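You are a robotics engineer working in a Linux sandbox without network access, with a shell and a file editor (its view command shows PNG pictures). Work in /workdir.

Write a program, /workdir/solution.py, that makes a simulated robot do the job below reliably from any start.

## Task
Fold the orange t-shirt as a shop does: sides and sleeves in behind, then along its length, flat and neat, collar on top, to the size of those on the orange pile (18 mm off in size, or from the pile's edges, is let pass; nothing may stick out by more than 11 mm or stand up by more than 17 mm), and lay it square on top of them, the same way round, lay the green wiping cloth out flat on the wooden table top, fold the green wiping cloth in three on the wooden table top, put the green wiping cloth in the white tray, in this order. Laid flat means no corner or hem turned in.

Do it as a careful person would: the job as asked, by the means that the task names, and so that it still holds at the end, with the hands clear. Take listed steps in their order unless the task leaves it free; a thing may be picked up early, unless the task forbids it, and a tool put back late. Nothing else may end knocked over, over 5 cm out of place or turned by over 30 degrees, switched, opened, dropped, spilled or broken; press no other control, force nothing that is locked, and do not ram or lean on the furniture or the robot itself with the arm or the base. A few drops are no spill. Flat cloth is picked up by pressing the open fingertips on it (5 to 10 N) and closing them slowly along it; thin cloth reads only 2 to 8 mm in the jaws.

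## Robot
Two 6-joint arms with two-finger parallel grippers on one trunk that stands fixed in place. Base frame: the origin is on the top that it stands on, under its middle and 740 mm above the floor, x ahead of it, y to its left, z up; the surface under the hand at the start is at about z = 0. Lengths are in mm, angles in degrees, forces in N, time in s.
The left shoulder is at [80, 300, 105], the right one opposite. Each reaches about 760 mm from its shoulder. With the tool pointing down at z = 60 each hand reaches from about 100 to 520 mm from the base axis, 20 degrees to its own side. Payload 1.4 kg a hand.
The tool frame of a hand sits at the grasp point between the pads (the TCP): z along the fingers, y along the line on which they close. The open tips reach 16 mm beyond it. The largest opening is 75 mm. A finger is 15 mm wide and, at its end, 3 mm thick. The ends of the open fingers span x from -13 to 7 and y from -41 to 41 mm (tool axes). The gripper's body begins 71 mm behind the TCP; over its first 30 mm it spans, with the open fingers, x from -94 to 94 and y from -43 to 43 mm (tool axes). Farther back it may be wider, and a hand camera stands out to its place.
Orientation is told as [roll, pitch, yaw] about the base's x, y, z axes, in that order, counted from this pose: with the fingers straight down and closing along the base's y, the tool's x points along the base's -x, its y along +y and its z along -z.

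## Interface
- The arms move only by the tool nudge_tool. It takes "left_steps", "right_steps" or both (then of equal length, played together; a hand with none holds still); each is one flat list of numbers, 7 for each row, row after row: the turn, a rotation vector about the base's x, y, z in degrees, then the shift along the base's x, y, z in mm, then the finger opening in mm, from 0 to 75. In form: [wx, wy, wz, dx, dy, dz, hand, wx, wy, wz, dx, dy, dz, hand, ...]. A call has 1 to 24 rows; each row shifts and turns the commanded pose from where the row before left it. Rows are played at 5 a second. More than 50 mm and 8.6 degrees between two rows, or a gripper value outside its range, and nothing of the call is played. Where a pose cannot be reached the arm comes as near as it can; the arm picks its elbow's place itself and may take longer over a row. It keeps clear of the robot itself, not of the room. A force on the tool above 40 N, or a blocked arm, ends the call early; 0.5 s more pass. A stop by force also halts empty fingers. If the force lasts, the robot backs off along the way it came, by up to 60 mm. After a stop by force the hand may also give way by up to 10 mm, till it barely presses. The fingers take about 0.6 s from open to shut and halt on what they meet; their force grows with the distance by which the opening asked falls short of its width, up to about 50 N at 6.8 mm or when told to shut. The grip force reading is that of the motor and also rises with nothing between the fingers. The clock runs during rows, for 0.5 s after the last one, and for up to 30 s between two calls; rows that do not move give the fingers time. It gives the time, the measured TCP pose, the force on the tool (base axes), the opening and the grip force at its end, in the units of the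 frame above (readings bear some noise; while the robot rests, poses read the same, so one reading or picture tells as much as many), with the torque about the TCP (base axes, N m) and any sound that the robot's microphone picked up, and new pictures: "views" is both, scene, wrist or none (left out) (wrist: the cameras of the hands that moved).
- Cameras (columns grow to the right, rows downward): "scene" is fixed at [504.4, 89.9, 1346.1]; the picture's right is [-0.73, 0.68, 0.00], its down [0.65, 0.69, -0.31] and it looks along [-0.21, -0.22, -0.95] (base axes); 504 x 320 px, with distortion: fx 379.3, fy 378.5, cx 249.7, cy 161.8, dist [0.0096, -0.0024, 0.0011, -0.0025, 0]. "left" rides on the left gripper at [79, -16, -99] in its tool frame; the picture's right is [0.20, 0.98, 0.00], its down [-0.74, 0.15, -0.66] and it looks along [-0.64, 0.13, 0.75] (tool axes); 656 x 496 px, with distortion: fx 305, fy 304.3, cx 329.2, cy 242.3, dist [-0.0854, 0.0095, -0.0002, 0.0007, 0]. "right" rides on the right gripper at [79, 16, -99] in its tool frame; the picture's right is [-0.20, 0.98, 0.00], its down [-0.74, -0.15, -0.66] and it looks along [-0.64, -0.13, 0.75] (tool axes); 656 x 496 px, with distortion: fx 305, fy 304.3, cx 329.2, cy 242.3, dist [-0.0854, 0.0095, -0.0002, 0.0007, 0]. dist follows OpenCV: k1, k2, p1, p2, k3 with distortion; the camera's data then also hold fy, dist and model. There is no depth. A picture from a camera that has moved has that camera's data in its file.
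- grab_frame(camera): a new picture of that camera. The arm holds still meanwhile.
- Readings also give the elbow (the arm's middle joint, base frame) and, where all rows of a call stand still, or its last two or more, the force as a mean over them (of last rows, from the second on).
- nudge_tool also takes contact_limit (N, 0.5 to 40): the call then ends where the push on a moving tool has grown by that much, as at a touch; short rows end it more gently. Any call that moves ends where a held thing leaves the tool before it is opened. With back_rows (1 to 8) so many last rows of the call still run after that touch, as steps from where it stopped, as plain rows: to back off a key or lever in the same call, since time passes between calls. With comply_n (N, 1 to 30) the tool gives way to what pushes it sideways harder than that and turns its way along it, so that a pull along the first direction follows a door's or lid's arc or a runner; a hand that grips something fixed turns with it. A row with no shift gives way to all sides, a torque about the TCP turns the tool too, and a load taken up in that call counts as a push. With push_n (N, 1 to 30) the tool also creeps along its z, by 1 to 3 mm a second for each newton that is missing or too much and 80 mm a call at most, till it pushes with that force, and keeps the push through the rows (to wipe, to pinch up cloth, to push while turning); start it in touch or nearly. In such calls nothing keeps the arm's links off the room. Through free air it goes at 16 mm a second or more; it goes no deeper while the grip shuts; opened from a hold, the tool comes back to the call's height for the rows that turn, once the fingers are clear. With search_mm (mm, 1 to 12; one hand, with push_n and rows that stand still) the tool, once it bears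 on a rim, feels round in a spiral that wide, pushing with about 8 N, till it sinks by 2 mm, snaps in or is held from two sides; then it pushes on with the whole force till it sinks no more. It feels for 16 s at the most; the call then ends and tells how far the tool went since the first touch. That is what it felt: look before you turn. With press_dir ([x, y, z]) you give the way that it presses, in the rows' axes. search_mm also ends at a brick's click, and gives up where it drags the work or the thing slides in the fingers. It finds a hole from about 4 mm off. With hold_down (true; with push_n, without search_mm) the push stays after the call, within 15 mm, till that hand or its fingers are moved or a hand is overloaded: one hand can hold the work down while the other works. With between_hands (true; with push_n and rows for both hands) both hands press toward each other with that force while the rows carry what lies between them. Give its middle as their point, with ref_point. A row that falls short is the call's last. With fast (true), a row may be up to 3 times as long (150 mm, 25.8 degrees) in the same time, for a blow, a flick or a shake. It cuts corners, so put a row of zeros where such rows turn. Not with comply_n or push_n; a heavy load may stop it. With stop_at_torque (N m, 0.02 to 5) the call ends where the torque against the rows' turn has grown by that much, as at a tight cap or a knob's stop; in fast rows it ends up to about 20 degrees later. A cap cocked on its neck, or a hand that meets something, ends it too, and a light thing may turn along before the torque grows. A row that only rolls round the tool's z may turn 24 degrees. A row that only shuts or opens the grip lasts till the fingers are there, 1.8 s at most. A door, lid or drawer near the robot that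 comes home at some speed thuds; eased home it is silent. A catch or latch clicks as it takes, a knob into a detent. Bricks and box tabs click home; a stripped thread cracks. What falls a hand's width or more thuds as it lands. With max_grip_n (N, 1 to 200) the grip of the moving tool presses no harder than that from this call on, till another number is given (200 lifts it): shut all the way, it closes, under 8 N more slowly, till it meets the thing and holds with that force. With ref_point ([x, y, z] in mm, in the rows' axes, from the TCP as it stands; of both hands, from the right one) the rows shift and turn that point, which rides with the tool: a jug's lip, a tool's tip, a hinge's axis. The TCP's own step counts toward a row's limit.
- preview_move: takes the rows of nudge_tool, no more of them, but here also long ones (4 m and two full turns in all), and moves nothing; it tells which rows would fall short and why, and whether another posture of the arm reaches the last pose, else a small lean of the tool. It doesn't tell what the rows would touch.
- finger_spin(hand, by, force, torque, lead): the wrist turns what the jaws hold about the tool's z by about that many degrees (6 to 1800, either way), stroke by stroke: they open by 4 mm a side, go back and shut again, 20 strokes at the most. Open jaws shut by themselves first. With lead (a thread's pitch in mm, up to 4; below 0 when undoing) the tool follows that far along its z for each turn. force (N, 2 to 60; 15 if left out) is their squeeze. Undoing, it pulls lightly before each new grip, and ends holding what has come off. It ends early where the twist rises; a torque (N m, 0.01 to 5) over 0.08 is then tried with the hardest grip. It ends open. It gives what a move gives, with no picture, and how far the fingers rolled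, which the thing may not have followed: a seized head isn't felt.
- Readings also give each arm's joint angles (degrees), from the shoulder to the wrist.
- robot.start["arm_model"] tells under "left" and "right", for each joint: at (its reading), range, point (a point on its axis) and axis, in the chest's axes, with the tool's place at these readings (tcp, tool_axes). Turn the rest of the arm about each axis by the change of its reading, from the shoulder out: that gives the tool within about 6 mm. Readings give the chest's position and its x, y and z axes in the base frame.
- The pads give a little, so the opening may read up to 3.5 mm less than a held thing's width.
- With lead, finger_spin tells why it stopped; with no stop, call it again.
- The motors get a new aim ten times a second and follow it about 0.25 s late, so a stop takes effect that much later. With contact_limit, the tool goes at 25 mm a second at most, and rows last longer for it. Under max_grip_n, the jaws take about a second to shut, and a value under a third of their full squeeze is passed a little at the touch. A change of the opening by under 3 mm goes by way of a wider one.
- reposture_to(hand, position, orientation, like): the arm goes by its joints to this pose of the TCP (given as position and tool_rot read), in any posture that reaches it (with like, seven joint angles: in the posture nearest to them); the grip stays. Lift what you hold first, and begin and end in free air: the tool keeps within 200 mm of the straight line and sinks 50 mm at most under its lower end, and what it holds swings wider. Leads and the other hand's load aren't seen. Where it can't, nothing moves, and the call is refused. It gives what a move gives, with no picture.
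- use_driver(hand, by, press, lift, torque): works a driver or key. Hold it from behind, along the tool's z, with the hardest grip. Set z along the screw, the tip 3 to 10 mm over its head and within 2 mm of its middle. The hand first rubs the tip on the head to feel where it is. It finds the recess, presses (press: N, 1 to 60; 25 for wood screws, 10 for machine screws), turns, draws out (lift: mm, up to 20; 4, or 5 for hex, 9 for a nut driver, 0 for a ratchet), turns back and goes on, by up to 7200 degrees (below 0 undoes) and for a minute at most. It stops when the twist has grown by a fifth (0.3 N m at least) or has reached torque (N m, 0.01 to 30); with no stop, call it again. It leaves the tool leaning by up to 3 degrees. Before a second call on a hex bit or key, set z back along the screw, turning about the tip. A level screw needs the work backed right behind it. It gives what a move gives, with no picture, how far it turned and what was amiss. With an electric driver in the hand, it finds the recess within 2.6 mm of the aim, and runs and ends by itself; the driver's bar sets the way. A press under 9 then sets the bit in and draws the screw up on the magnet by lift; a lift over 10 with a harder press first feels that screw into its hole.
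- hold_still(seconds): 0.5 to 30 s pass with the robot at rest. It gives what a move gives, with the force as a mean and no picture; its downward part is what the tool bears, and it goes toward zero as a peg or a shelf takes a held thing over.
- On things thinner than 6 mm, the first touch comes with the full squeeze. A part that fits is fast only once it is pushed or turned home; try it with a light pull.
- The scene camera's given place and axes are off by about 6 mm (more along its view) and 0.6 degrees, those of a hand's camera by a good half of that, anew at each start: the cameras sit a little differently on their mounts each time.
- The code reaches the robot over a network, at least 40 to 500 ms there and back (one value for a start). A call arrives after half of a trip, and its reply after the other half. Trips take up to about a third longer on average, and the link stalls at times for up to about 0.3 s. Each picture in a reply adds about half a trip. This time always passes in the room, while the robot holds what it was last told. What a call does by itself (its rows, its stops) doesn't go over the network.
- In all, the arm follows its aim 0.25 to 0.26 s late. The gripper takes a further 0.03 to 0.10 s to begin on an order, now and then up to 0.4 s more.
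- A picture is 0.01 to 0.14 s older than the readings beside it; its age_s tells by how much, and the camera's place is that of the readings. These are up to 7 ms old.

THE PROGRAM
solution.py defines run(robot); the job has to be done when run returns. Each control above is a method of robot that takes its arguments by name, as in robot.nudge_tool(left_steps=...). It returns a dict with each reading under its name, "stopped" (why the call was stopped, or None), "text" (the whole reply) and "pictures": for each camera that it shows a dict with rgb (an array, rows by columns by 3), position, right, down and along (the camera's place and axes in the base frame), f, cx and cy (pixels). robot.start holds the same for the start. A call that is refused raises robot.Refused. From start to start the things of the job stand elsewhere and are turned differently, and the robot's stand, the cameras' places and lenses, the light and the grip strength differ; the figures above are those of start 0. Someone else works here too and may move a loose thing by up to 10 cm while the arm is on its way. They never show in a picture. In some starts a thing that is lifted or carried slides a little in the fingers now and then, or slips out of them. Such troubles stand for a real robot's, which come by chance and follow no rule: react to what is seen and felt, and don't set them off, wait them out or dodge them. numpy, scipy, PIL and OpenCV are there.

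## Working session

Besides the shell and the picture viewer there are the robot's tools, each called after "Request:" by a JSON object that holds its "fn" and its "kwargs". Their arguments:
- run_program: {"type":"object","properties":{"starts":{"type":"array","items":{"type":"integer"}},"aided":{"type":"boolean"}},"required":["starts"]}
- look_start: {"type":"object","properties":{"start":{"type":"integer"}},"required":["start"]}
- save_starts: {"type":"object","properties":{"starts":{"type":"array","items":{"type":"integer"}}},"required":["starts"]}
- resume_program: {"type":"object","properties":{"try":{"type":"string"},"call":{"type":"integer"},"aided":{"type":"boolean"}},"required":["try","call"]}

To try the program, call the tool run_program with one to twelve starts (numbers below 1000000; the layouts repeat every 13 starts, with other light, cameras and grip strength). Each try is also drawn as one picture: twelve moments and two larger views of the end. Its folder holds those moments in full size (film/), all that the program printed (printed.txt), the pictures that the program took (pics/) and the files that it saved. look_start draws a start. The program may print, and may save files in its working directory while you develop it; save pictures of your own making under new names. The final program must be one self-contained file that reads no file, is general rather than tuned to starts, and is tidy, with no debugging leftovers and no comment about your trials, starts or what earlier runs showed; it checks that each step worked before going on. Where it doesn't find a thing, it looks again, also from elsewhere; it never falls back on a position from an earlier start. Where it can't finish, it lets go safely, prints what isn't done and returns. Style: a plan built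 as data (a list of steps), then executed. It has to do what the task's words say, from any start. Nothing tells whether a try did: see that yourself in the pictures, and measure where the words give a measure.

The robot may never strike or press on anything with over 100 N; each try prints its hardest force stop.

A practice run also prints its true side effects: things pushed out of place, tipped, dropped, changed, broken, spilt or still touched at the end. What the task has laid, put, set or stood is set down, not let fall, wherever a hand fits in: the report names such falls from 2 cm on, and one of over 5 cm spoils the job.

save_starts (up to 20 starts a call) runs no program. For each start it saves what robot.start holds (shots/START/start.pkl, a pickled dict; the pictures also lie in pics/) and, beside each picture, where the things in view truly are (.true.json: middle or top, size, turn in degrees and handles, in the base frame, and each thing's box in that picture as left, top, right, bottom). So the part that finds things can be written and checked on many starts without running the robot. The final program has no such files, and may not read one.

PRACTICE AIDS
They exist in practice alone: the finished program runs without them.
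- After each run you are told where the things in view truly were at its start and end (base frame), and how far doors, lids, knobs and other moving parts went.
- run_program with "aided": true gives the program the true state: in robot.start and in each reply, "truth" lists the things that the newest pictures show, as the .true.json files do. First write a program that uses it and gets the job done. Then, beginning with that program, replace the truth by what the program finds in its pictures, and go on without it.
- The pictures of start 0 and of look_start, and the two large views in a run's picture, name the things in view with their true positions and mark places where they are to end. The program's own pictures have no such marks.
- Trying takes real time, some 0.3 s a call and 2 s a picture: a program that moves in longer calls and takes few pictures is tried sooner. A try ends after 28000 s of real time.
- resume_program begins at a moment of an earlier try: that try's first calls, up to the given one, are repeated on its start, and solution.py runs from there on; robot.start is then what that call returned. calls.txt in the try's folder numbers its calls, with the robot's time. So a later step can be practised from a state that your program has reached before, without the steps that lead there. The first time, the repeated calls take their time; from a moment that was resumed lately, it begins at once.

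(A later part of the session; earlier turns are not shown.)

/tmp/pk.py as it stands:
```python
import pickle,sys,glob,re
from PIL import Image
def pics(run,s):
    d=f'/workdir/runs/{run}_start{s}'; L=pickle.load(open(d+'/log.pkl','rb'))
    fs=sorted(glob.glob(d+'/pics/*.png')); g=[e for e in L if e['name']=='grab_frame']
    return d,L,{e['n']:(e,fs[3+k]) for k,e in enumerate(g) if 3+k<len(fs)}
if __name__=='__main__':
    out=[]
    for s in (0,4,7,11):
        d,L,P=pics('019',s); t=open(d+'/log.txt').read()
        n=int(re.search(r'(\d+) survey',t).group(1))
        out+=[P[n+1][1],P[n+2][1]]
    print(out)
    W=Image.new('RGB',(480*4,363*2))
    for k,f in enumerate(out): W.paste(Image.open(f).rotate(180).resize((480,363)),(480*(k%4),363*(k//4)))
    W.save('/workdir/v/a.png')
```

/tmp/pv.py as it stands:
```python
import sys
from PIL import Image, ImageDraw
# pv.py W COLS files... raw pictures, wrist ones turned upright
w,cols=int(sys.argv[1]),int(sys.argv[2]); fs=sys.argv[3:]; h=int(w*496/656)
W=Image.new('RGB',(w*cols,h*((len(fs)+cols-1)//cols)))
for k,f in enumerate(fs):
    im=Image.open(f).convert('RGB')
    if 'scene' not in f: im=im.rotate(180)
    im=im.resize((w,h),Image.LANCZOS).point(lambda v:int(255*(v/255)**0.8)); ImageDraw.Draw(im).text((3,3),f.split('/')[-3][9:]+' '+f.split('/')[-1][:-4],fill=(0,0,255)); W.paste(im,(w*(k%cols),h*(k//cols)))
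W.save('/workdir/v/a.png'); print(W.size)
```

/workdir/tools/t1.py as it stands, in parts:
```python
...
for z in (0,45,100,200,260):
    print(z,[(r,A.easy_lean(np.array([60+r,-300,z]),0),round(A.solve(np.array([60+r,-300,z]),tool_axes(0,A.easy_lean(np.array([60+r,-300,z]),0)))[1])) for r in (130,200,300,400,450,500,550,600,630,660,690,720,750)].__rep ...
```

Request:
{"fn": "run_program", "kwargs": {"starts": [2,32,30,31,42,25,13,3,7,9,34,37], "aided": true}}

```text
start 2: the program ran to its end; ended at 154 s after 99 calls; force stops 0; side effects: none; picture: runs/033_start2/film.png
truly, at the start (base frame, mm): orange t-shirt middle [441.0, -249.0, 2.0], its own corners (two of the hem, then the upper outer ends) [[701.0, -67.0, 2.0], [701.0, -431.0, 3.0], [314.0, -524.0, 3.0], [314.0, 26.0, 3.0]], the middle of its top edge [217.0, -249.0, 2.0], 100% lying open; green wiping cloth middle [171.0, -631.0, 16.0], its own corners [[224.0, -726.0, 1.0], [159.0, -712.0, 1.0], [66.0, -648.0, 1.0], [236.0, -661.0, 3.0]], 27% lying open; wooden table top top [340.0, -159.0, 0.0], turned 90.0 degrees; wiper tray top [258.0, 222.0, 4.0], turned 109.0 degrees; white tray middle [258.0, 222.0, 13.0], turned 109.0 degrees; folded orange t-shirt middle [573.0, 213.0, 31.0], turned 93.0 degrees; folded orange t-shirt middle [573.0, 219.0, 10.0], turned 91.0 degrees
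truly, at the end (base frame, mm): orange t-shirt middle [599.0, 221.0, 53.0], its own corners (two of the hem, then the upper outer ends) [[473.0, 148.0, 49.0], [463.0, 281.0, 48.0], [621.0, 201.0, 47.0], [594.0, 249.0, 53.0]], the middle of its top edge [500.0, 194.0, 51.0], 28% lying open; green wiping cloth middle [171.0, -631.0, 16.0], its own corners [[224.0, -726.0, 1.0], [159.0, -712.0, 1.0], [66.0, -648.0, 1.0], [236.0, -661.0, 3.0]], 27% lying open; wooden table top top [340.0, -159.0, 0.0], turned 90.0 degrees; wiper tray top [258.0, 222.0, 4.0], turned 109.0 degrees; white tray middle [258.0, 222.0, 13.0], turned 109.0 degrees; folded orange t-shirt middle [573.0, 213.0, 31.0], turned 93.0 degrees; folded orange t-shirt middle [573.0, 219.0, 10.0], turned 91.0 degrees

start 32: the program ran to its end; ended at 168 s after 104 calls; force stops 0; side effects: none; picture: runs/033_start32/film.png
truly, at the start (base frame, mm): orange t-shirt middle [441.0, -249.0, 2.0], its own corners (two of the hem, then the upper outer ends) [[701.0, -67.0, 2.0], [701.0, -431.0, 3.0], [314.0, -524.0, 3.0], [314.0, 26.0, 3.0]], the middle of its top edge [217.0, -249.0, 2.0], 100% lying open; green wiping cloth middle [216.0, -639.0, 17.0], its own corners [[221.0, -756.0, 8.0], [186.0, -708.0, 1.0], [104.0, -635.0, 1.0], [313.0, -668.0, 2.0]], 30% lying open; wooden table top top [340.0, -159.0, 0.0], turned 90.0 degrees; wiper tray top [251.0, 267.0, 4.0], turned -92.0 degrees; white tray middle [251.0, 267.0, 13.0], turned -92.0 degrees; folded orange t-shirt middle [524.0, 190.0, 31.0], turned 86.0 degrees; folded orange t-shirt middle [526.0, 201.0, 10.0], turned 84.0 degrees
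truly, at the end (base frame, mm): orange t-shirt middle [531.0, 189.0, 54.0], its own corners (two of the hem, then the upper outer ends) [[423.0, 124.0, 48.0], [425.0, 273.0, 48.0], [535.0, 176.0, 46.0], [514.0, 227.0, 55.0]], the middle of its top edge [413.0, 190.0, 50.0], 27% lying open; green wiping cloth middle [216.0, -639.0, 17.0], its own corners [[221.0, -756.0, 8.0], [186.0, -708.0, 1.0], [104.0, -635.0, 1.0], [313.0, -668.0, 2.0]], 30% lying open; wooden table top top [340.0, -159.0, 0.0], turned 90.0 degrees; white tray middle [251.0, 267.0, 13.0], turned -92.0 degrees; folded orange t-shirt middle [524.0, 190.0, 31.0], turned 86.0 degrees; folded orange t-shirt middle [526.0, 201.0, 10.0], turned 84.0 degrees

start 30: the program ran to its end; ended at 151 s after 98 calls; force stops 0; side effects: none; picture: runs/033_start30/film.png
truly, at the start (base frame, mm): orange t-shirt middle [441.0, -249.0, 2.0], its own corners (two of the hem, then the upper outer ends) [[701.0, -67.0, 2.0], [701.0, -431.0, 3.0], [314.0, -524.0, 3.0], [314.0, 26.0, 3.0]], the middle of its top edge [217.0, -249.0, 2.0], 100% lying open; green wiping cloth middle [200.0, -637.0, 19.0], its own corners [[201.0, -751.0, 8.0], [160.0, -697.0, 1.0], [101.0, -624.0, 1.0], [304.0, -678.0, 1.0]], 27% lying open; wooden table top top [340.0, -159.0, 0.0], turned 90.0 degrees; wiper tray top [267.0, 240.0, 4.0], turned -77.0 degrees; white tray middle [267.0, 240.0, 13.0], turned -77.0 degrees; folded orange t-shirt middle [566.0, 133.0, 31.0], turned 94.0 degrees; folded orange t-shirt middle [566.0, 139.0, 10.0], turned 91.0 degrees
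truly, at the end (base frame, mm): orange t-shirt middle [579.0, 144.0, 53.0], its own corners (two of the hem, then the upper outer ends) [[470.0, 63.0, 43.0], [462.0, 217.0, 48.0], [592.0, 154.0, 46.0], [565.0, 177.0, 60.0]], the middle of its top edge [461.0, 115.0, 49.0], 28% lying open; green wiping cloth middle [200.0, -637.0, 19.0], its own corners [[201.0, -751.0, 8.0], [160.0, -697.0, 1.0], [101.0, -624.0, 1.0], [304.0, -678.0, 1.0]], 27% lying open; wooden table top top [340.0, -159.0, 0.0], turned 90.0 degrees; wiper tray top [267.0, 240.0, 4.0], turned -77.0 degrees; white tray middle [267.0, 240.0, 13.0], turned -77.0 degrees; folded orange t-shirt middle [566.0, 133.0, 31.0], turned 94.0 degrees; folded orange t-shirt middle [566.0, 139.0, 10.0], turned 91.0 degrees

start 31: the program ran to its end; ended at 153 s after 99 calls; force stops 0; side effects: none; picture: runs/033_start31/film.png
truly, at the start (base frame, mm): orange t-shirt middle [441.0, -249.0, 2.0], its own corners (two of the hem, then the upper outer ends) [[701.0, -67.0, 2.0], [701.0, -431.0, 3.0], [314.0, -524.0, 3.0], [314.0, 26.0, 3.0]], the middle of its top edge [217.0, -249.0, 2.0], 100% lying open; green wiping cloth middle [137.0, -631.0, 19.0], its own corners [[176.0, -738.0, 6.0], [123.0, -707.0, 1.0], [35.0, -634.0, 1.0], [247.0, -623.0, 1.0]], 27% lying open; wooden table top top [340.0, -159.0, 0.0], turned 90.0 degrees; wiper tray top [290.0, 226.0, 4.0], turned 90.0 degrees; white tray middle [290.0, 226.0, 13.0], turned 90.0 degrees; folded orange t-shirt middle [556.0, 151.0, 31.0], turned 104.0 degrees; folded orange t-shirt middle [554.0, 153.0, 10.0], turned 101.0 degrees
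truly, at the end (base frame, mm): orange t-shirt middle [565.0, 153.0, 55.0], its own corners (two of the hem, then the upper outer ends) [[492.0, 51.0, 43.0], [440.0, 210.0, 48.0], [572.0, 144.0, 50.0], [583.0, 160.0, 56.0]], the middle of its top edge [452.0, 126.0, 46.0], 27% lying open; green wiping cloth middle [137.0, -631.0, 19.0], its own corners [[176.0, -738.0, 6.0], [123.0, -707.0, 1.0], [35.0, -634.0, 1.0], [247.0, -623.0, 1.0]], 27% lying open; wooden table top top [340.0, -159.0, 0.0], turned 90.0 degrees; wiper tray top [290.0, 226.0, 4.0], turned 90.0 degrees; white tray middle [290.0, 226.0, 13.0], turned 90.0 degrees; folded orange t-shirt middle [556.0, 151.0, 31.0], turned 104.0 degrees; folded orange t-shirt middle [554.0, 153.0, 10.0], turned 101.0 degrees

start 42: the program ran to its end; ended at 157 s after 105 calls; force stops 0; side effects: none; picture: runs/033_start42/film.png
truly, at the start (base frame, mm): orange t-shirt middle [391.0, -249.0, 2.0], its own corners (two of the hem, then the upper outer ends) [[651.0, -67.0, 2.0], [651.0, -431.0, 3.0], [264.0, -524.0, 3.0], [264.0, 26.0, 3.0]], the middle of its top edge [167.0, -249.0, 2.0], 100% lying open; green wiping cloth middle [98.0, -620.0, 20.0], its own corners [[127.0, -715.0, 5.0], [67.0, -678.0, 1.0], [-25.0, -602.0, 4.0], [180.0, -660.0, 1.0]], 23% lying open; wooden table top top [290.0, -159.0, 0.0], turned 90.0 degrees; wiper tray top [240.0, 226.0, 4.0], turned 90.0 degrees; white tray middle [240.0, 226.0, 13.0], turned 90.0 degrees; folded orange t-shirt middle [515.0, 91.0, 31.0], turned 91.0 degrees; folded orange t-shirt middle [518.0, 99.0, 10.0], turned 89.0 degrees
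truly, at the end (base frame, mm): orange t-shirt middle [523.0, 91.0, 54.0], its own corners (two of the hem, then the upper outer ends) [[418.0, 5.0, 44.0], [419.0, 153.0, 47.0], [557.0, 155.0, 59.0], [511.0, 120.0, 55.0]], the middle of its top edge [404.0, 87.0, 43.0], 29% lying open; green wiping cloth middle [98.0, -620.0, 20.0], its own corners [[127.0, -715.0, 5.0], [67.0, -678.0, 1.0], [-25.0, -602.0, 4.0], [180.0, -660.0, 1.0]], 23% lying open; wooden table top top [290.0, -159.0, 0.0], turned 90.0 degrees; wiper tray top [240.0, 226.0, 4.0], turned 90.0 degrees; white tray middle [240.0, 226.0, 13.0], turned 90.0 degrees; folded orange t-shirt middle [515.0, 91.0, 31.0], turned 91.0 degrees; folded orange t-shirt middle [518.0, 99.0, 10.0], turned 89.0 degrees

start 25: the program ran to its end; ended at 179 s after 99 calls; force stops 0; side effects: none; picture: runs/033_start25/film.png
truly, at the start (base frame, mm): orange t-shirt middle [423.0, -234.0, 2.0], its own corners (two of the hem, then the upper outer ends) [[685.0, -55.0, 2.0], [680.0, -420.0, 3.0], [292.0, -507.0, 3.0], [300.0, 42.0, 3.0]], the middle of its top edge [199.0, -231.0, 2.0], 100% lying open; green wiping cloth middle [190.0, -632.0, 21.0], its own corners [[202.0, -729.0, 6.0], [130.0, -676.0, 1.0], [81.0, -585.0, 1.0], [255.0, -700.0, 1.0]], 23% lying open; wooden table top top [340.0, -159.0, 0.0], turned 90.0 degrees; wiper tray top [290.0, 226.0, 4.0], turned 90.0 degrees; white tray middle [290.0, 226.0, 13.0], turned 90.0 degrees; folded orange t-shirt middle [547.0, 225.0, 31.0], turned 93.0 degrees; folded orange t-shirt middle [547.0, 232.0, 10.0], turned 91.0 degrees
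truly, at the end (base frame, mm): orange t-shirt middle [560.0, 237.0, 54.0], its own corners (two of the hem, then the upper outer ends) [[454.0, 151.0, 51.0], [449.0, 299.0, 51.0], [607.0, 246.0, 46.0], [565.0, 240.0, 55.0]], the middle of its top edge [440.0, 229.0, 50.0], 27% lying open; green wiping cloth middle [190.0, -632.0, 21.0], its own corners [[202.0, -729.0, 6.0], [130.0, -676.0, 1.0], [81.0, -585.0, 1.0], [255.0, -700.0, 1.0]], 23% lying open; wooden table top top [340.0, -159.0, 0.0], turned 90.0 degrees; wiper tray top [290.0, 226.0, 4.0], turned 90.0 degrees; white tray middle [290.0, 226.0, 13.0], turned 90.0 degrees; folded orange t-shirt middle [547.0, 225.0, 31.0], turned 93.0 degrees; folded orange t-shirt middle [547.0, 232.0, 10.0], turned 91.0 degrees

start 13: the program ran to its end; ended at 161 s after 98 calls; force stops 0; side effects: none; picture: runs/033_start13/film.png
truly, at the start (base frame, mm): orange t-shirt middle [423.0, -229.0, 2.0], its own corners (two of the hem, then the upper outer ends) [[686.0, -51.0, 2.0], [679.0, -416.0, 3.0], [291.0, -501.0, 3.0], [301.0, 48.0, 3.0]], the middle of its top edge [199.0, -225.0, 2.0], 100% lying open; green wiping cloth middle [230.0, -614.0, 20.0], its own corners [[243.0, -724.0, 3.0], [199.0, -675.0, 1.0], [108.0, -598.0, 4.0], [307.0, -653.0, 1.0]], 28% lying open; wooden table top top [340.0, -159.0, 0.0], turned 90.0 degrees; wiper tray top [265.0, 266.0, 4.0], turned 76.0 degrees; white tray middle [265.0, 266.0, 13.0], turned 76.0 degrees; folded orange t-shirt middle [554.0, 129.0, 31.0], turned 83.0 degrees; folded orange t-shirt middle [557.0, 143.0, 10.0], turned 80.0 degrees
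truly, at the end (base frame, mm): orange t-shirt middle [563.0, 128.0, 54.0], its own corners (two of the hem, then the upper outer ends) [[444.0, 69.0, 49.0], [457.0, 209.0, 48.0], [585.0, 132.0, 46.0], [554.0, 163.0, 68.0]], the middle of its top edge [443.0, 135.0, 49.0], 27% lying open; green wiping cloth middle [230.0, -614.0, 20.0], its own corners [[243.0, -724.0, 3.0], [199.0, -675.0, 1.0], [108.0, -598.0, 4.0], [307.0, -653.0, 1.0]], 28% lying open; wooden table top top [340.0, -159.0, 0.0], turned 90.0 degrees; wiper tray top [265.0, 266.0, 4.0], turned 76.0 degrees; white tray middle [265.0, 266.0, 13.0], turned 76.0 degrees; folded orange t-shirt middle [554.0, 129.0, 31.0], turned 83.0 degrees; folded orange t-shirt middle [557.0, 143.0, 10.0], turned 80.0 degrees

start 3: the program ran to its end; ended at 156 s after 98 calls; force stops 0; side effects: none; picture: runs/033_start3/film.png
truly, at the start (base frame, mm): orange t-shirt middle [391.0, -249.0, 2.0], its own corners (two of the hem, then the upper outer ends) [[651.0, -67.0, 2.0], [651.0, -431.0, 3.0], [264.0, -524.0, 3.0], [264.0, 26.0, 3.0]], the middle of its top edge [167.0, -249.0, 2.0], 100% lying open; green wiping cloth middle [98.0, -620.0, 20.0], its own corners [[127.0, -715.0, 5.0], [67.0, -678.0, 1.0], [-25.0, -602.0, 4.0], [180.0, -660.0, 1.0]], 23% lying open; wooden table top top [290.0, -159.0, 0.0], turned 90.0 degrees; wiper tray top [240.0, 226.0, 4.0], turned 90.0 degrees; white tray middle [240.0, 226.0, 13.0], turned 90.0 degrees; folded orange t-shirt middle [515.0, 91.0, 31.0], turned 91.0 degrees; folded orange t-shirt middle [518.0, 99.0, 10.0], turned 89.0 degrees
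truly, at the end (base frame, mm): orange t-shirt middle [521.0, 96.0, 54.0], its own corners (two of the hem, then the upper outer ends) [[415.0, 14.0, 49.0], [410.0, 175.0, 48.0], [533.0, 75.0, 46.0], [501.0, 137.0, 60.0]], the middle of its top edge [402.0, 93.0, 50.0], 27% lying open; green wiping cloth middle [98.0, -620.0, 20.0], its own corners [[127.0, -715.0, 5.0], [67.0, -678.0, 1.0], [-25.0, -602.0, 4.0], [180.0, -660.0, 1.0]], 23% lying open; wooden table top top [290.0, -159.0, 0.0], turned 90.0 degrees; wiper tray top [240.0, 226.0, 4.0], turned 90.0 degrees; white tray middle [240.0, 226.0, 13.0], turned 90.0 degrees; folded orange t-shirt middle [515.0, 91.0, 31.0], turned 91.0 degrees; folded orange t-shirt middle [518.0, 99.0, 10.0], turned 89.0 degrees

start 7: the program ran to its end; ended at 162 s after 102 calls; force stops 0; side effects: none; picture: runs/033_start7/film.png
truly, at the start (base frame, mm): orange t-shirt middle [441.0, -249.0, 2.0], its own corners (two of the hem, then the upper outer ends) [[701.0, -67.0, 2.0], [701.0, -431.0, 3.0], [314.0, -524.0, 3.0], [314.0, 26.0, 3.0]], the middle of its top edge [217.0, -249.0, 2.0], 100% lying open; green wiping cloth middle [178.0, -642.0, 19.0], its own corners [[216.0, -750.0, 1.0], [147.0, -708.0, 1.0], [57.0, -626.0, 1.0], [262.0, -684.0, 1.0]], 28% lying open; wooden table top top [340.0, -159.0, 0.0], turned 90.0 degrees; wiper tray top [290.0, 226.0, 4.0], turned 90.0 degrees; white tray middle [290.0, 226.0, 13.0], turned 90.0 degrees; folded orange t-shirt middle [574.0, 187.0, 31.0], turned 94.0 degrees; folded orange t-shirt middle [573.0, 193.0, 10.0], turned 91.0 degrees
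truly, at the end (base frame, mm): orange t-shirt middle [572.0, 183.0, 54.0], its own corners (two of the hem, then the upper outer ends) [[465.0, 99.0, 48.0], [458.0, 243.0, 49.0], [583.0, 155.0, 47.0], [547.0, 235.0, 66.0]], the middle of its top edge [457.0, 182.0, 55.0], 27% lying open; green wiping cloth middle [178.0, -642.0, 19.0], its own corners [[216.0, -750.0, 1.0], [147.0, -708.0, 1.0], [57.0, -626.0, 1.0], [262.0, -684.0, 1.0]], 28% lying open; wooden table top top [340.0, -159.0, 0.0], turned 90.0 degrees; wiper tray top [290.0, 226.0, 4.0], turned 90.0 degrees; white tray middle [290.0, 226.0, 13.0], turned 90.0 degrees; folded orange t-shirt middle [574.0, 187.0, 31.0], turned 94.0 degrees; folded orange t-shirt middle [573.0, 193.0, 10.0], turned 91.0 degrees

start 9: the program ran to its end; ended at 158 s after 98 calls; force stops 0; side effects: none; picture: runs/033_start9/film.png
truly, at the start (base frame, mm): orange t-shirt middle [391.0, -249.0, 2.0], its own corners (two of the hem, then the upper outer ends) [[651.0, -67.0, 2.0], [651.0, -431.0, 3.0], [264.0, -524.0, 3.0], [264.0, 26.0, 3.0]], the middle of its top edge [167.0, -249.0, 2.0], 100% lying open; green wiping cloth middle [108.0, -633.0, 19.0], its own corners [[140.0, -733.0, 1.0], [83.0, -700.0, 1.0], [9.0, -638.0, 3.0], [177.0, -663.0, 3.0]], 27% lying open; wooden table top top [290.0, -159.0, 0.0], turned 90.0 degrees; wiper tray top [240.0, 226.0, 4.0], turned 90.0 degrees; folded orange t-shirt middle [502.0, 145.0, 31.0], turned 99.0 degrees; white tray middle [240.0, 226.0, 13.0], turned 90.0 degrees; folded orange t-shirt middle [499.0, 147.0, 10.0], turned 97.0 degrees
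truly, at the end (base frame, mm): orange t-shirt middle [507.0, 146.0, 55.0], its own corners (two of the hem, then the upper outer ends) [[407.0, 54.0, 50.0], [378.0, 197.0, 47.0], [527.0, 154.0, 46.0], [519.0, 169.0, 59.0]], the middle of its top edge [394.0, 119.0, 49.0], 27% lying open; green wiping cloth middle [108.0, -633.0, 19.0], its own corners [[140.0, -733.0, 1.0], [83.0, -700.0, 1.0], [9.0, -638.0, 3.0], [177.0, -663.0, 3.0]], 27% lying open; wooden table top top [290.0, -159.0, 0.0], turned 90.0 degrees; wiper tray top [240.0, 226.0, 4.0], turned 90.0 degrees; white tray middle [240.0, 226.0, 13.0], turned 90.0 degrees; folded orange t-shirt middle [502.0, 145.0, 31.0], turned 99.0 degrees; folded orange t-shirt middle [499.0, 147.0, 10.0], turned 97.0 degrees

start 34: the program ran to its end; ended at 150 s after 98 calls; force stops 0; side effects: none; picture: runs/033_start34/film.png
truly, at the start (base frame, mm): orange t-shirt middle [401.0, -233.0, 2.0], its own corners (two of the hem, then the upper outer ends) [[662.0, -52.0, 2.0], [659.0, -417.0, 3.0], [272.0, -506.0, 3.0], [276.0, 42.0, 3.0]], the middle of its top edge [177.0, -231.0, 2.0], 100% lying open; green wiping cloth middle [136.0, -647.0, 18.0], its own corners [[155.0, -756.0, 9.0], [110.0, -717.0, 1.0], [3.0, -608.0, 6.0], [206.0, -686.0, 6.0]], 27% lying open; wooden table top top [290.0, -159.0, 0.0], turned 90.0 degrees; wiper tray top [240.0, 226.0, 4.0], turned 90.0 degrees; folded orange t-shirt middle [500.0, 212.0, 31.0], turned 91.0 degrees; folded orange t-shirt middle [502.0, 220.0, 10.0], turned 89.0 degrees; white tray middle [240.0, 226.0, 13.0], turned 90.0 degrees
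truly, at the end (base frame, mm): orange t-shirt middle [511.0, 214.0, 54.0], its own corners (two of the hem, then the upper outer ends) [[402.0, 134.0, 48.0], [402.0, 290.0, 47.0], [520.0, 195.0, 46.0], [502.0, 258.0, 57.0]], the middle of its top edge [390.0, 197.0, 50.0], 27% lying open; green wiping cloth middle [136.0, -647.0, 18.0], its own corners [[155.0, -756.0, 9.0], [110.0, -717.0, 1.0], [3.0, -608.0, 6.0], [206.0, -686.0, 6.0]], 27% lying open; wooden table top top [290.0, -159.0, 0.0], turned 90.0 degrees; wiper tray top [240.0, 226.0, 4.0], turned 90.0 degrees; white tray middle [240.0, 226.0, 13.0], turned 90.0 degrees; folded orange t-shirt middle [500.0, 212.0, 31.0], turned 91.0 degrees; folded orange t-shirt middle [502.0, 220.0, 10.0], turned 89.0 degrees

start 37: the program ran to its end; ended at 148 s after 99 calls; force stops 0; side effects: none; picture: runs/033_start37/film.png
truly, at the start (base frame, mm): orange t-shirt middle [441.0, -249.0, 2.0], its own corners (two of the hem, then the upper outer ends) [[701.0, -67.0, 2.0], [701.0, -431.0, 3.0], [314.0, -524.0, 3.0], [314.0, 26.0, 3.0]], the middle of its top edge [217.0, -249.0, 2.0], 100% lying open; green wiping cloth middle [232.0, -627.0, 16.0], its own corners [[232.0, -738.0, 1.0], [195.0, -689.0, 1.0], [113.0, -564.0, 1.0], [323.0, -657.0, 4.0]], 30% lying open; wooden table top top [340.0, -159.0, 0.0], turned 90.0 degrees; wiper tray top [290.0, 226.0, 4.0], turned 90.0 degrees; white tray middle [290.0, 226.0, 13.0], turned 90.0 degrees; folded orange t-shirt middle [548.0, 145.0, 31.0], turned 94.0 degrees; folded orange t-shirt middle [547.0, 151.0, 10.0], turned 92.0 degrees
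truly, at the end (base frame, mm): orange t-shirt middle [552.0, 150.0, 54.0], its own corners (two of the hem, then the upper outer ends) [[438.0, 68.0, 49.0], [432.0, 222.0, 48.0], [563.0, 123.0, 46.0], [557.0, 171.0, 56.0]], the middle of its top edge [438.0, 134.0, 49.0], 27% lying open; green wiping cloth middle [232.0, -627.0, 16.0], its own corners [[232.0, -738.0, 1.0], [195.0, -689.0, 1.0], [113.0, -564.0, 1.0], [323.0, -657.0, 4.0]], 30% lying open; wooden table top top [340.0, -159.0, 0.0], turned 90.0 degrees; wiper tray top [290.0, 226.0, 4.0], turned 90.0 degrees; white tray middle [290.0, 226.0, 13.0], turned 90.0 degrees; folded orange t-shirt middle [548.0, 145.0, 31.0], turned 94.0 degrees; folded orange t-shirt middle [547.0, 151.0, 10.0], turned 92.0 degrees
```

Request:
{"fn": "resume_program", "kwargs": {"try": "031_start21", "call": 172, "aided": true}}

```text
start 21: the program ran to its end; ended at 330 s after 13 calls; force stops 0; side effects: none; picture: runs/034_start21/film.png
truly, at the start (base frame, mm): orange t-shirt middle [401.0, -233.0, 2.0], its own corners (two of the hem, then the upper outer ends) [[662.0, -52.0, 2.0], [659.0, -417.0, 3.0], [272.0, -506.0, 3.0], [276.0, 42.0, 3.0]], the middle of its top edge [177.0, -231.0, 2.0], 100% lying open; green wiping cloth middle [136.0, -647.0, 18.0], its own corners [[155.0, -756.0, 9.0], [110.0, -717.0, 1.0], [3.0, -608.0, 6.0], [206.0, -686.0, 6.0]], 27% lying open; wooden table top top [290.0, -159.0, 0.0], turned 90.0 degrees; wiper tray top [240.0, 226.0, 4.0], turned 90.0 degrees; folded orange t-shirt middle [500.0, 212.0, 31.0], turned 91.0 degrees; folded orange t-shirt middle [502.0, 220.0, 10.0], turned 89.0 degrees; white tray middle [240.0, 226.0,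 13.0], turned 90.0 degrees
truly, at the end (base frame, mm): orange t-shirt middle [519.0, 211.0, 54.0], its own corners (two of the hem, then the upper outer ends) [[415.0, 135.0, 48.0], [402.0, 280.0, 47.0], [529.0, 188.0, 46.0], [512.0, 256.0, 58.0]], the middle of its top edge [399.0, 190.0, 50.0], 27% lying open; green wiping cloth middle [441.0, -235.0, 2.0], its own corners [[232.0, -146.0, 1.0], [278.0, -393.0, 9.0], [655.0, -321.0, 2.0], [599.0, -84.0, 19.0]], 99% lying open; wooden table top top [290.0, -159.0, 0.0], turned 90.0 degrees; wiper tray top [240.0, 226.0, 4.0], turned 90.0 degrees; white tray middle [240.0, 226.0, 13.0], turned 90.0 degrees; folded orange t-shirt middle [500.0, 212.0, 31.0], turned 91.0 degrees; folded orange t-shirt middle [502.0, 220.0, 10.0], turned 89.0 degrees
```

```bash
ls -lt --time-style=full-iso /workdir/runs | head -15 | cut -c40-
```

```text
3 02:41:59.953522273 +0000 034_start21
3 02:28:43.137488664 +0000 033_start42
3 02:28:38.649488475 +0000 033_start25
3 02:28:28.725488057 +0000 033_start7
3 02:28:04.553487037 +0000 033_start3
3 02:27:59.805486837 +0000 033_start2
3 02:27:42.633486112 +0000 033_start32
3 02:27:02.709484429 +0000 033_start34
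3 02:26:48.049483810 +0000 033_start31
3 02:26:43.201483606 +0000 033_start13
3 02:26:13.073482335 +0000 033_start9
3 02:26:07.737482110 +0000 033_start30
3 02:26:05.185482002 +0000 033_start37
3 01:57:13.397408958 +0000 031_start2
```

```bash
cd /workdir; python3 /tmp/an/pile.py 033 2 32 30 31 42 25 13 3 7 9 34 37; python3 /tmp/an/pk.py 033 2 32 30 31 42 25 13 3 7 9 34 37 | cut -c1-220
```

```text
2 centre [26.  7.] neck [-74. -15.] hem [array([-103.,  -60.]), array([-106.,   74.])] [215.0, 244.0, 21.0]
32 centre [ 7. -1.] neck [-111.   -8.] hem [array([-96., -73.]), array([-105.,   76.])] [215.0, 244.0, 21.0]
30 centre [14. 10.] neck [-106.  -11.] hem [array([-101.,  -63.]), array([-98.,  91.])] [215.0, 244.0, 21.0]
31 centre [ 9. -0.] neck [-107.    1.] hem [array([-86., -82.]), array([-98.,  85.])] [215.0, 244.0, 21.0]
42 centre [ 8. -0.] neck [-111.   -2.] hem [array([-98., -84.]), array([-95.,  64.])] [215.0, 244.0, 21.0]
25 centre [14. 11.] neck [-107.   10.] hem [array([-97., -69.]), array([-94.,  79.])] [215.0, 244.0, 21.0]
13 centre [9. 0.] neck [-111.   -8.] hem [array([-102.,  -73.]), array([-106.,   68.])] [215.0, 244.0, 21.0]
3 centre [6. 5.] neck [-113.    4.] hem [array([-101.,  -75.]), array([-104.,   86.])] [215.0, 244.0, 21.0]
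7 centre [-2. -4.] neck [-117.    3.] hem [array([-115.,  -80.]), array([-112.,   64.])] [215.0, 244.0, 21.0]
9 centre [5. 0.] neck [-111.   -9.] hem [array([-108.,  -75.]), array([-114.,   71.])] [215.0, 244.0, 21.0]
34 centre [11.  2.] neck [-110.  -13.] hem [array([-99., -76.]), array([-97.,  80.])] [215.0, 244.0, 21.0]
37 centre [4. 5.] neck [-110.   -3.] hem [array([-115.,  -69.]), array([-110.,   85.])] [215.0, 244.0, 21.0]
2 neck 30,-22 | l d(14,0) | r d(-1,9) | l at(32,41) z18 F7.3 w7.1 | r at(45,-67) z-1 F4.4 w5.2 | hang 194
32 neck -0,-19 | l d(8,-1) | r d(9,-1) | l at(46,78) z2 F5.7 w4.4 | r at(65,-87) z5 F6.8 w4.5 | l d(-0,-1) | r d(-0,1) | l at(54,63) z1 F4.7 w6.9 | r at(75,-74) z5 F5.6 w7.1 | hang 164
30 neck 3,-26 | l d(13,1) | r d(7,2) | l at(39,58) z14 F6.6 w6.8 | r at(63,-80) z6 F7.6 w4.9 | hang 171
31 neck 4,-9 | l d(14,1) | r d(6,1) | l at(38,67) z14 F5.8 w6.8 | r at(65,-81) z8 F8.3 w7.0 | hang 171
42 neck -3,-6 | l d(10,-2) | r d(6,-0) | l at(39,80) z10 F6.0 w3.8 | r at(67,-74) z7 F8.8 w7.1 | l d(4,5) | l at(48,67) z9 F4.4 w4.9 | hang 165
25 neck -2,3 | l d(nan,nan) | r d(4,-0) | l at(25,61) z15 F7.4 w6.5 | r at(55,-74) z9 F7.6 w6.9 | hang 180
13 neck -2,-9 | l d(9,-2) | r d(3,-0) | l at(38,55) z20 F6.5 w7.4 | r at(51,-75) z4 F5.3 w6.2 | hang 174
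3 neck -2,-4 | l d(12,-1) | r d(2,0) | l at(42,71) z12 F5.0 w6.7 | r at(57,-75) z7 F6.2 w6.4 | hang 176
7 neck -3,10 | l d(6,-0) | r d(1,0) | l at(42,76) z10 F5.8 w4.8 | r at(55,-66) z6 F5.6 w6.9 | l d(4,2) | l at(48,62) z13 F5.4 w6.4 | hang 174
9 neck 5,-6 | l d(6,-0) | r d(0,-1) | l at(38,55) z20 F5.6 w7.9 | r at(49,-75) z2 F4.8 w7.0 | hang 183
34 neck -6,-16 | l d(11,0) | r d(1,0) | l at(33,56) z18 F6.5 w7.9 | r at(55,-75) z6 F7.5 w6.6 | hang 174
37 neck 9,-15 | l d(12,2) | r d(0,5) | l at(39,74) z8 F5.5 w6.4 | r at(60,-70) z9 F8.1 w7.0 | hang 186
```

View /workdir/v/a.png

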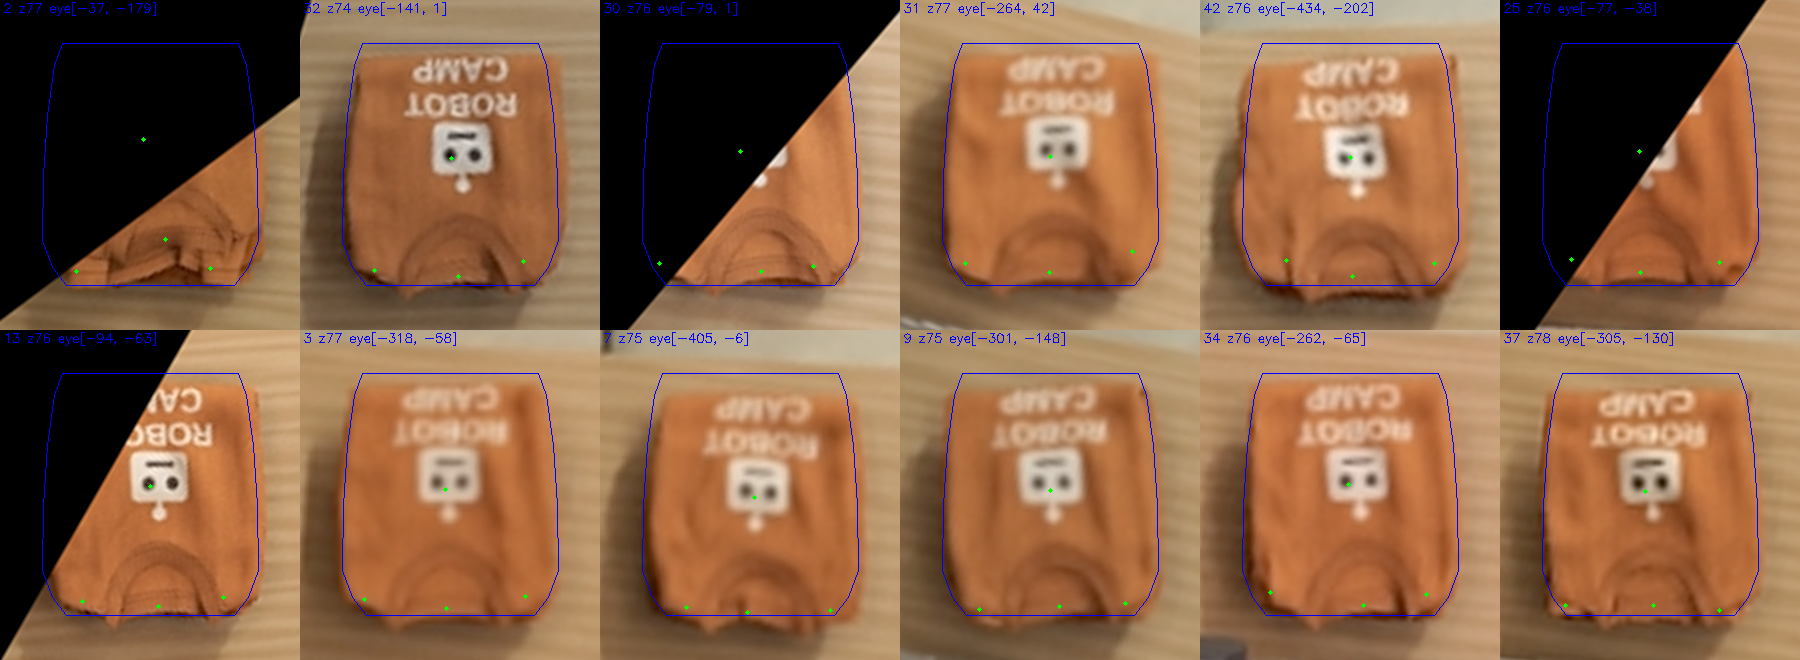

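```bash
cd /workdir; sed -n '/STEP fold the shirt along/,/STEP turn/p' runs/033_start2/log.txt | sed -E 's/ rot\[[^]]*\]//g' | tr -s ' ' | cut -c1-260; echo; grep -h "^hem" runs/033_start*/log.txt | tr '\n' ' ' | sed -E "s/np.float64//g; s/([0-9]\.[0-9])[0-9]+/\1/g; s/'(left|right)': //g"; echo; sed -n '/ROUND/,$p' runs/034_start21/log.txt | sed -E 's/ rot\[[^]]*\]//g' | tr -s ' ' | cut -c1-240; ls runs/034_start21/*.png runs/033_start2/pics/*.png | sed 's#.*/##' | tr '\n' ' '
```

```text
STEP fold the shirt along its length call 36 t 52.7
 37 above t=56.5 |l [ 208.2 -186.8 54.5] err[-2.6 -0.7 0.4] F[ 1.5 -3.3 1.1] w30.3 |r [ 271.4 -354. 50.9] err[ 2.5 -0.8 3.7] F[-0.8 -0.8 0.4] w30.3 
reg left [ 208.2 -186.8 54.5] pred [-9.4 4.4] 10 [ 4.3 31.2 -7.6 -5. -0.9 -0. ] 1.0
edge left CornerGrip [ 199.8 -176.8] None bite 20 head 19 tilt (0, 10) normal 109 fit 1.0 [ 4.3 31.2 -7.6 -5. -0.9 -0. ]
reg right [ 271.4 -354. 50.9] pred [-8.3 2.7] 6 [-1.6 -1.4 0.5 1.9 0.4 2.1] 1.0
edge right CornerGrip [ 260.9 -357.1] [ 270.5 -353.3] bite 20 head 19 tilt (0, 0) normal -71 fit 1.0 [-1.6 -1.4 0.5 1.9 0.4 2.1]
 41 press t=59.6 |l [ 195.8 -207.2 10.7] err[ 0.8 -7.8 16.5] F[-0.8 3.7 2. ] w30.3 |r [ 272.5 -347.8 4.6] err[ 1.6 -1.7 4.2] F[0.7 0.1 3.3] w30.3 
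 42 shut t=61.6 |l [ 202.6 -224.9 13.9] err[-1.7 -3.2 23.1] F[-1.2 4.2 4.9] w2.7 |r [ 273.1 -337.9 3. ] err[ 5.5 -4.3 7.1] F[ 1.7 -3.2 7.2] w2.8 
 43 held t=62.4 |l [ 203.7 -228.2 34. ] err[ 1.8 -1.3 12.5] F[-1.4 1.5 -0.4] w2.7 |r [ 262.8 -333.7 6.9] err[-2.9 -0.9 -3.5] F[ 0. -1.4 0.7] w2.8 
jaws {'left': array([30. , 78.5]), 'right': array([ 40.3, -71.3])} 0.919669534106994
 44 carry t=67.7 |l [577.3 -94.7 82. ] err[-4.3 -8.9 16.1] F[-5.2 2.4 -0.9] w2.6 |r [ 632.3 -212. 60. ] err[-6.7 6. 6.4] F[-1.4 0.1 0. ] w2.7 
hem {'left': 0.0, 'right': -13.021026617177029}
 47 carry t=69.4 |l [606.4 -81.5 51.6] err[-5.5 -6. 10.1] F[-3.4 2. 0.5] w2.6 |r [ 653.7 -213.2 34.8] err[-2.1 -0.1 6.4] F[-3.4 -0.6 -0.4] w2.7 
 48 settled t=70.4 |l [626.2 -82.1 64.7] err[ 0. -11.4 23.3] F[-2.7 0.5 0.4] w2.6 |r [ 655.7 -211.5 32.8] err[-2. 1. 4.4] F[-2.5 1.2 0.6] w2.7 
 49 free t=72.6 |l [657.5 -61.2 81.5] err[ -2.8 -2.1 -14.9] F[ 3.2 -2.1 0.8] w29.8 |r [ 686.4 -223.3 68.4] err[ -3.6 5.2 -14.9] F[-2.5 0.4 -0.5] w29.8 
TRUTH 53 75.8 {'centre': [567.0, -154.0, 13.0], 'top_z': 42.0, 'own_corners': [[681.0, -53.0, 6.0], [707.0, -225.0, 11.0], [561.0, -120.0, 6.0], [600.0, -192.0, 16.0]], 'lies_open': 0.29, 'neck': [664.0, -121.0, 6.0]}
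packet [ 569.7 -147.8] 13.1 254 210 0.96
packet [ 569.7 -147.8] 13.1 254 210 0.96
STEP turn the shirt the same way round as the pile call 53 t 75.8

hem {7.4, -13.2} hem {0.0, -13.0} hem {9.6, -2.4} hem {-21.8, -11.5} hem {6.7, -8.8} hem {-6.1, -3.3} hem {-12.3, -8.2} hem {-4.4, -15.7} hem {-10.7, -4.5} hem {-19.8, -13.2} hem {-10.9, -9.6} hem {-5.0, -23.5} 
ROUND 0
TRUTH 2 311.7 {'centre': [441.0, -235.0, 1.0], 'top_z': 20.0, 'own_corners': [[232.0, -146.0, 1.0], [278.0, -393.0, 9.0], [655.0, -321.0, 2.0], [587.0, -101.0, 20.0]], 'lies_open': 0.99}
oblong 1 12.0 [-5.6 6.5] 9 381 248 [ 4.2 1. -3.9 4.9 1.9]
oblong 1 12.0 [-5.6 6.5] 9 381 248 [ 4.2 1. 14.1 22.9 1.9]
oblong 1 26 [-5.6 6.5] 9 381 248 [ 4.2 1. -3.9 4.9 1.9]
STEP smooth the green cloth's corners out flat call 2 t 311.7
 3 above t=315.9 |r [593.9 -99.8 64.2] err[-0.4 0.2 16.4] F[1.7 0.8 0.7] w72.8 
edge right Grip [613.4 -87.7] None bite 36.0 head -36 tilt (36, 0) normal 54 fit 1.0 [22.3 9.3 0.6 1. -1.9 -0.3]
 6 press t=319.7 |r [ 562.8 -126.3 3.4] err[ 6.9 4.7 22.5] F[0.1 1.1 2.8] w0.0 
 8 spread t=323.4 |r [ 578.6 -108.6 2.8] err[ 2.9 -7.4 25.4] F[-3.8 -2.3 2.1] w72.6 
 10 brushed t=325.6 |r [597. -88.5 65.2] err[-1.1 -1.2 -3.5] F[4.4 2.8 1.2] w72.6 
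TRUTH 13 329.0 {'centre': [441.0, -235.0, 2.0], 'top_z': 19.0, 'own_corners': [[232.0, -146.0, 1.0], [278.0, -393.0, 9.0], [655.0, -321.0, 2.0], [599.0, -84.0, 19.0]], 'lies_open': 0.99}
oblong 1 12.0 [-5.1 5.9] 9 381 247 [6.1 0. 7.4 8.7 1.9]
LEFT []
000_left.png 000_right.png 000_scene.png 002_scene.png 004_right.png 012_scene.png 014_scene.png 020_scene.png 022_right.png 030_scene.png 032_scene.png 038_scene.png 043_scene.png 045_left.png 046_right.png 054_left.png 055_right.png 059_left.png 061_right.png 063_scene.png 070_scene.png 074_left.png 075_right.png 078_left.png 079_right.png 087_scene.png 093_scene.png 096_scene.png 100_scene.png 104_scene.png 105_left.png 106_right.png 108_left.png 111_left.png 115_right.png 118_scene.png film.png top_002_s.png top_013_s.png w_007_press.png w_009_spread.png w_011_brushed.png 
```

```bash
cd /workdir; R=/workdir/runs; ls $R/034_start21/pics | grep png | tr '\n' ' '; python3 /tmp/pv.py 490 4 $(ls $R/034_start21/pics/*right.png | sed -n '1,9p' | tail -4) $R/033_start2/pics/045_left.png $R/033_start2/pics/054_left.png $R/033_start2/pics/055_right.png $R/033_start2/pics/059_left.png
```

```text
210_scene.png 212_right.png 215_right.png 217_right.png 219_right.png 222_scene.png (1960, 740)
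```

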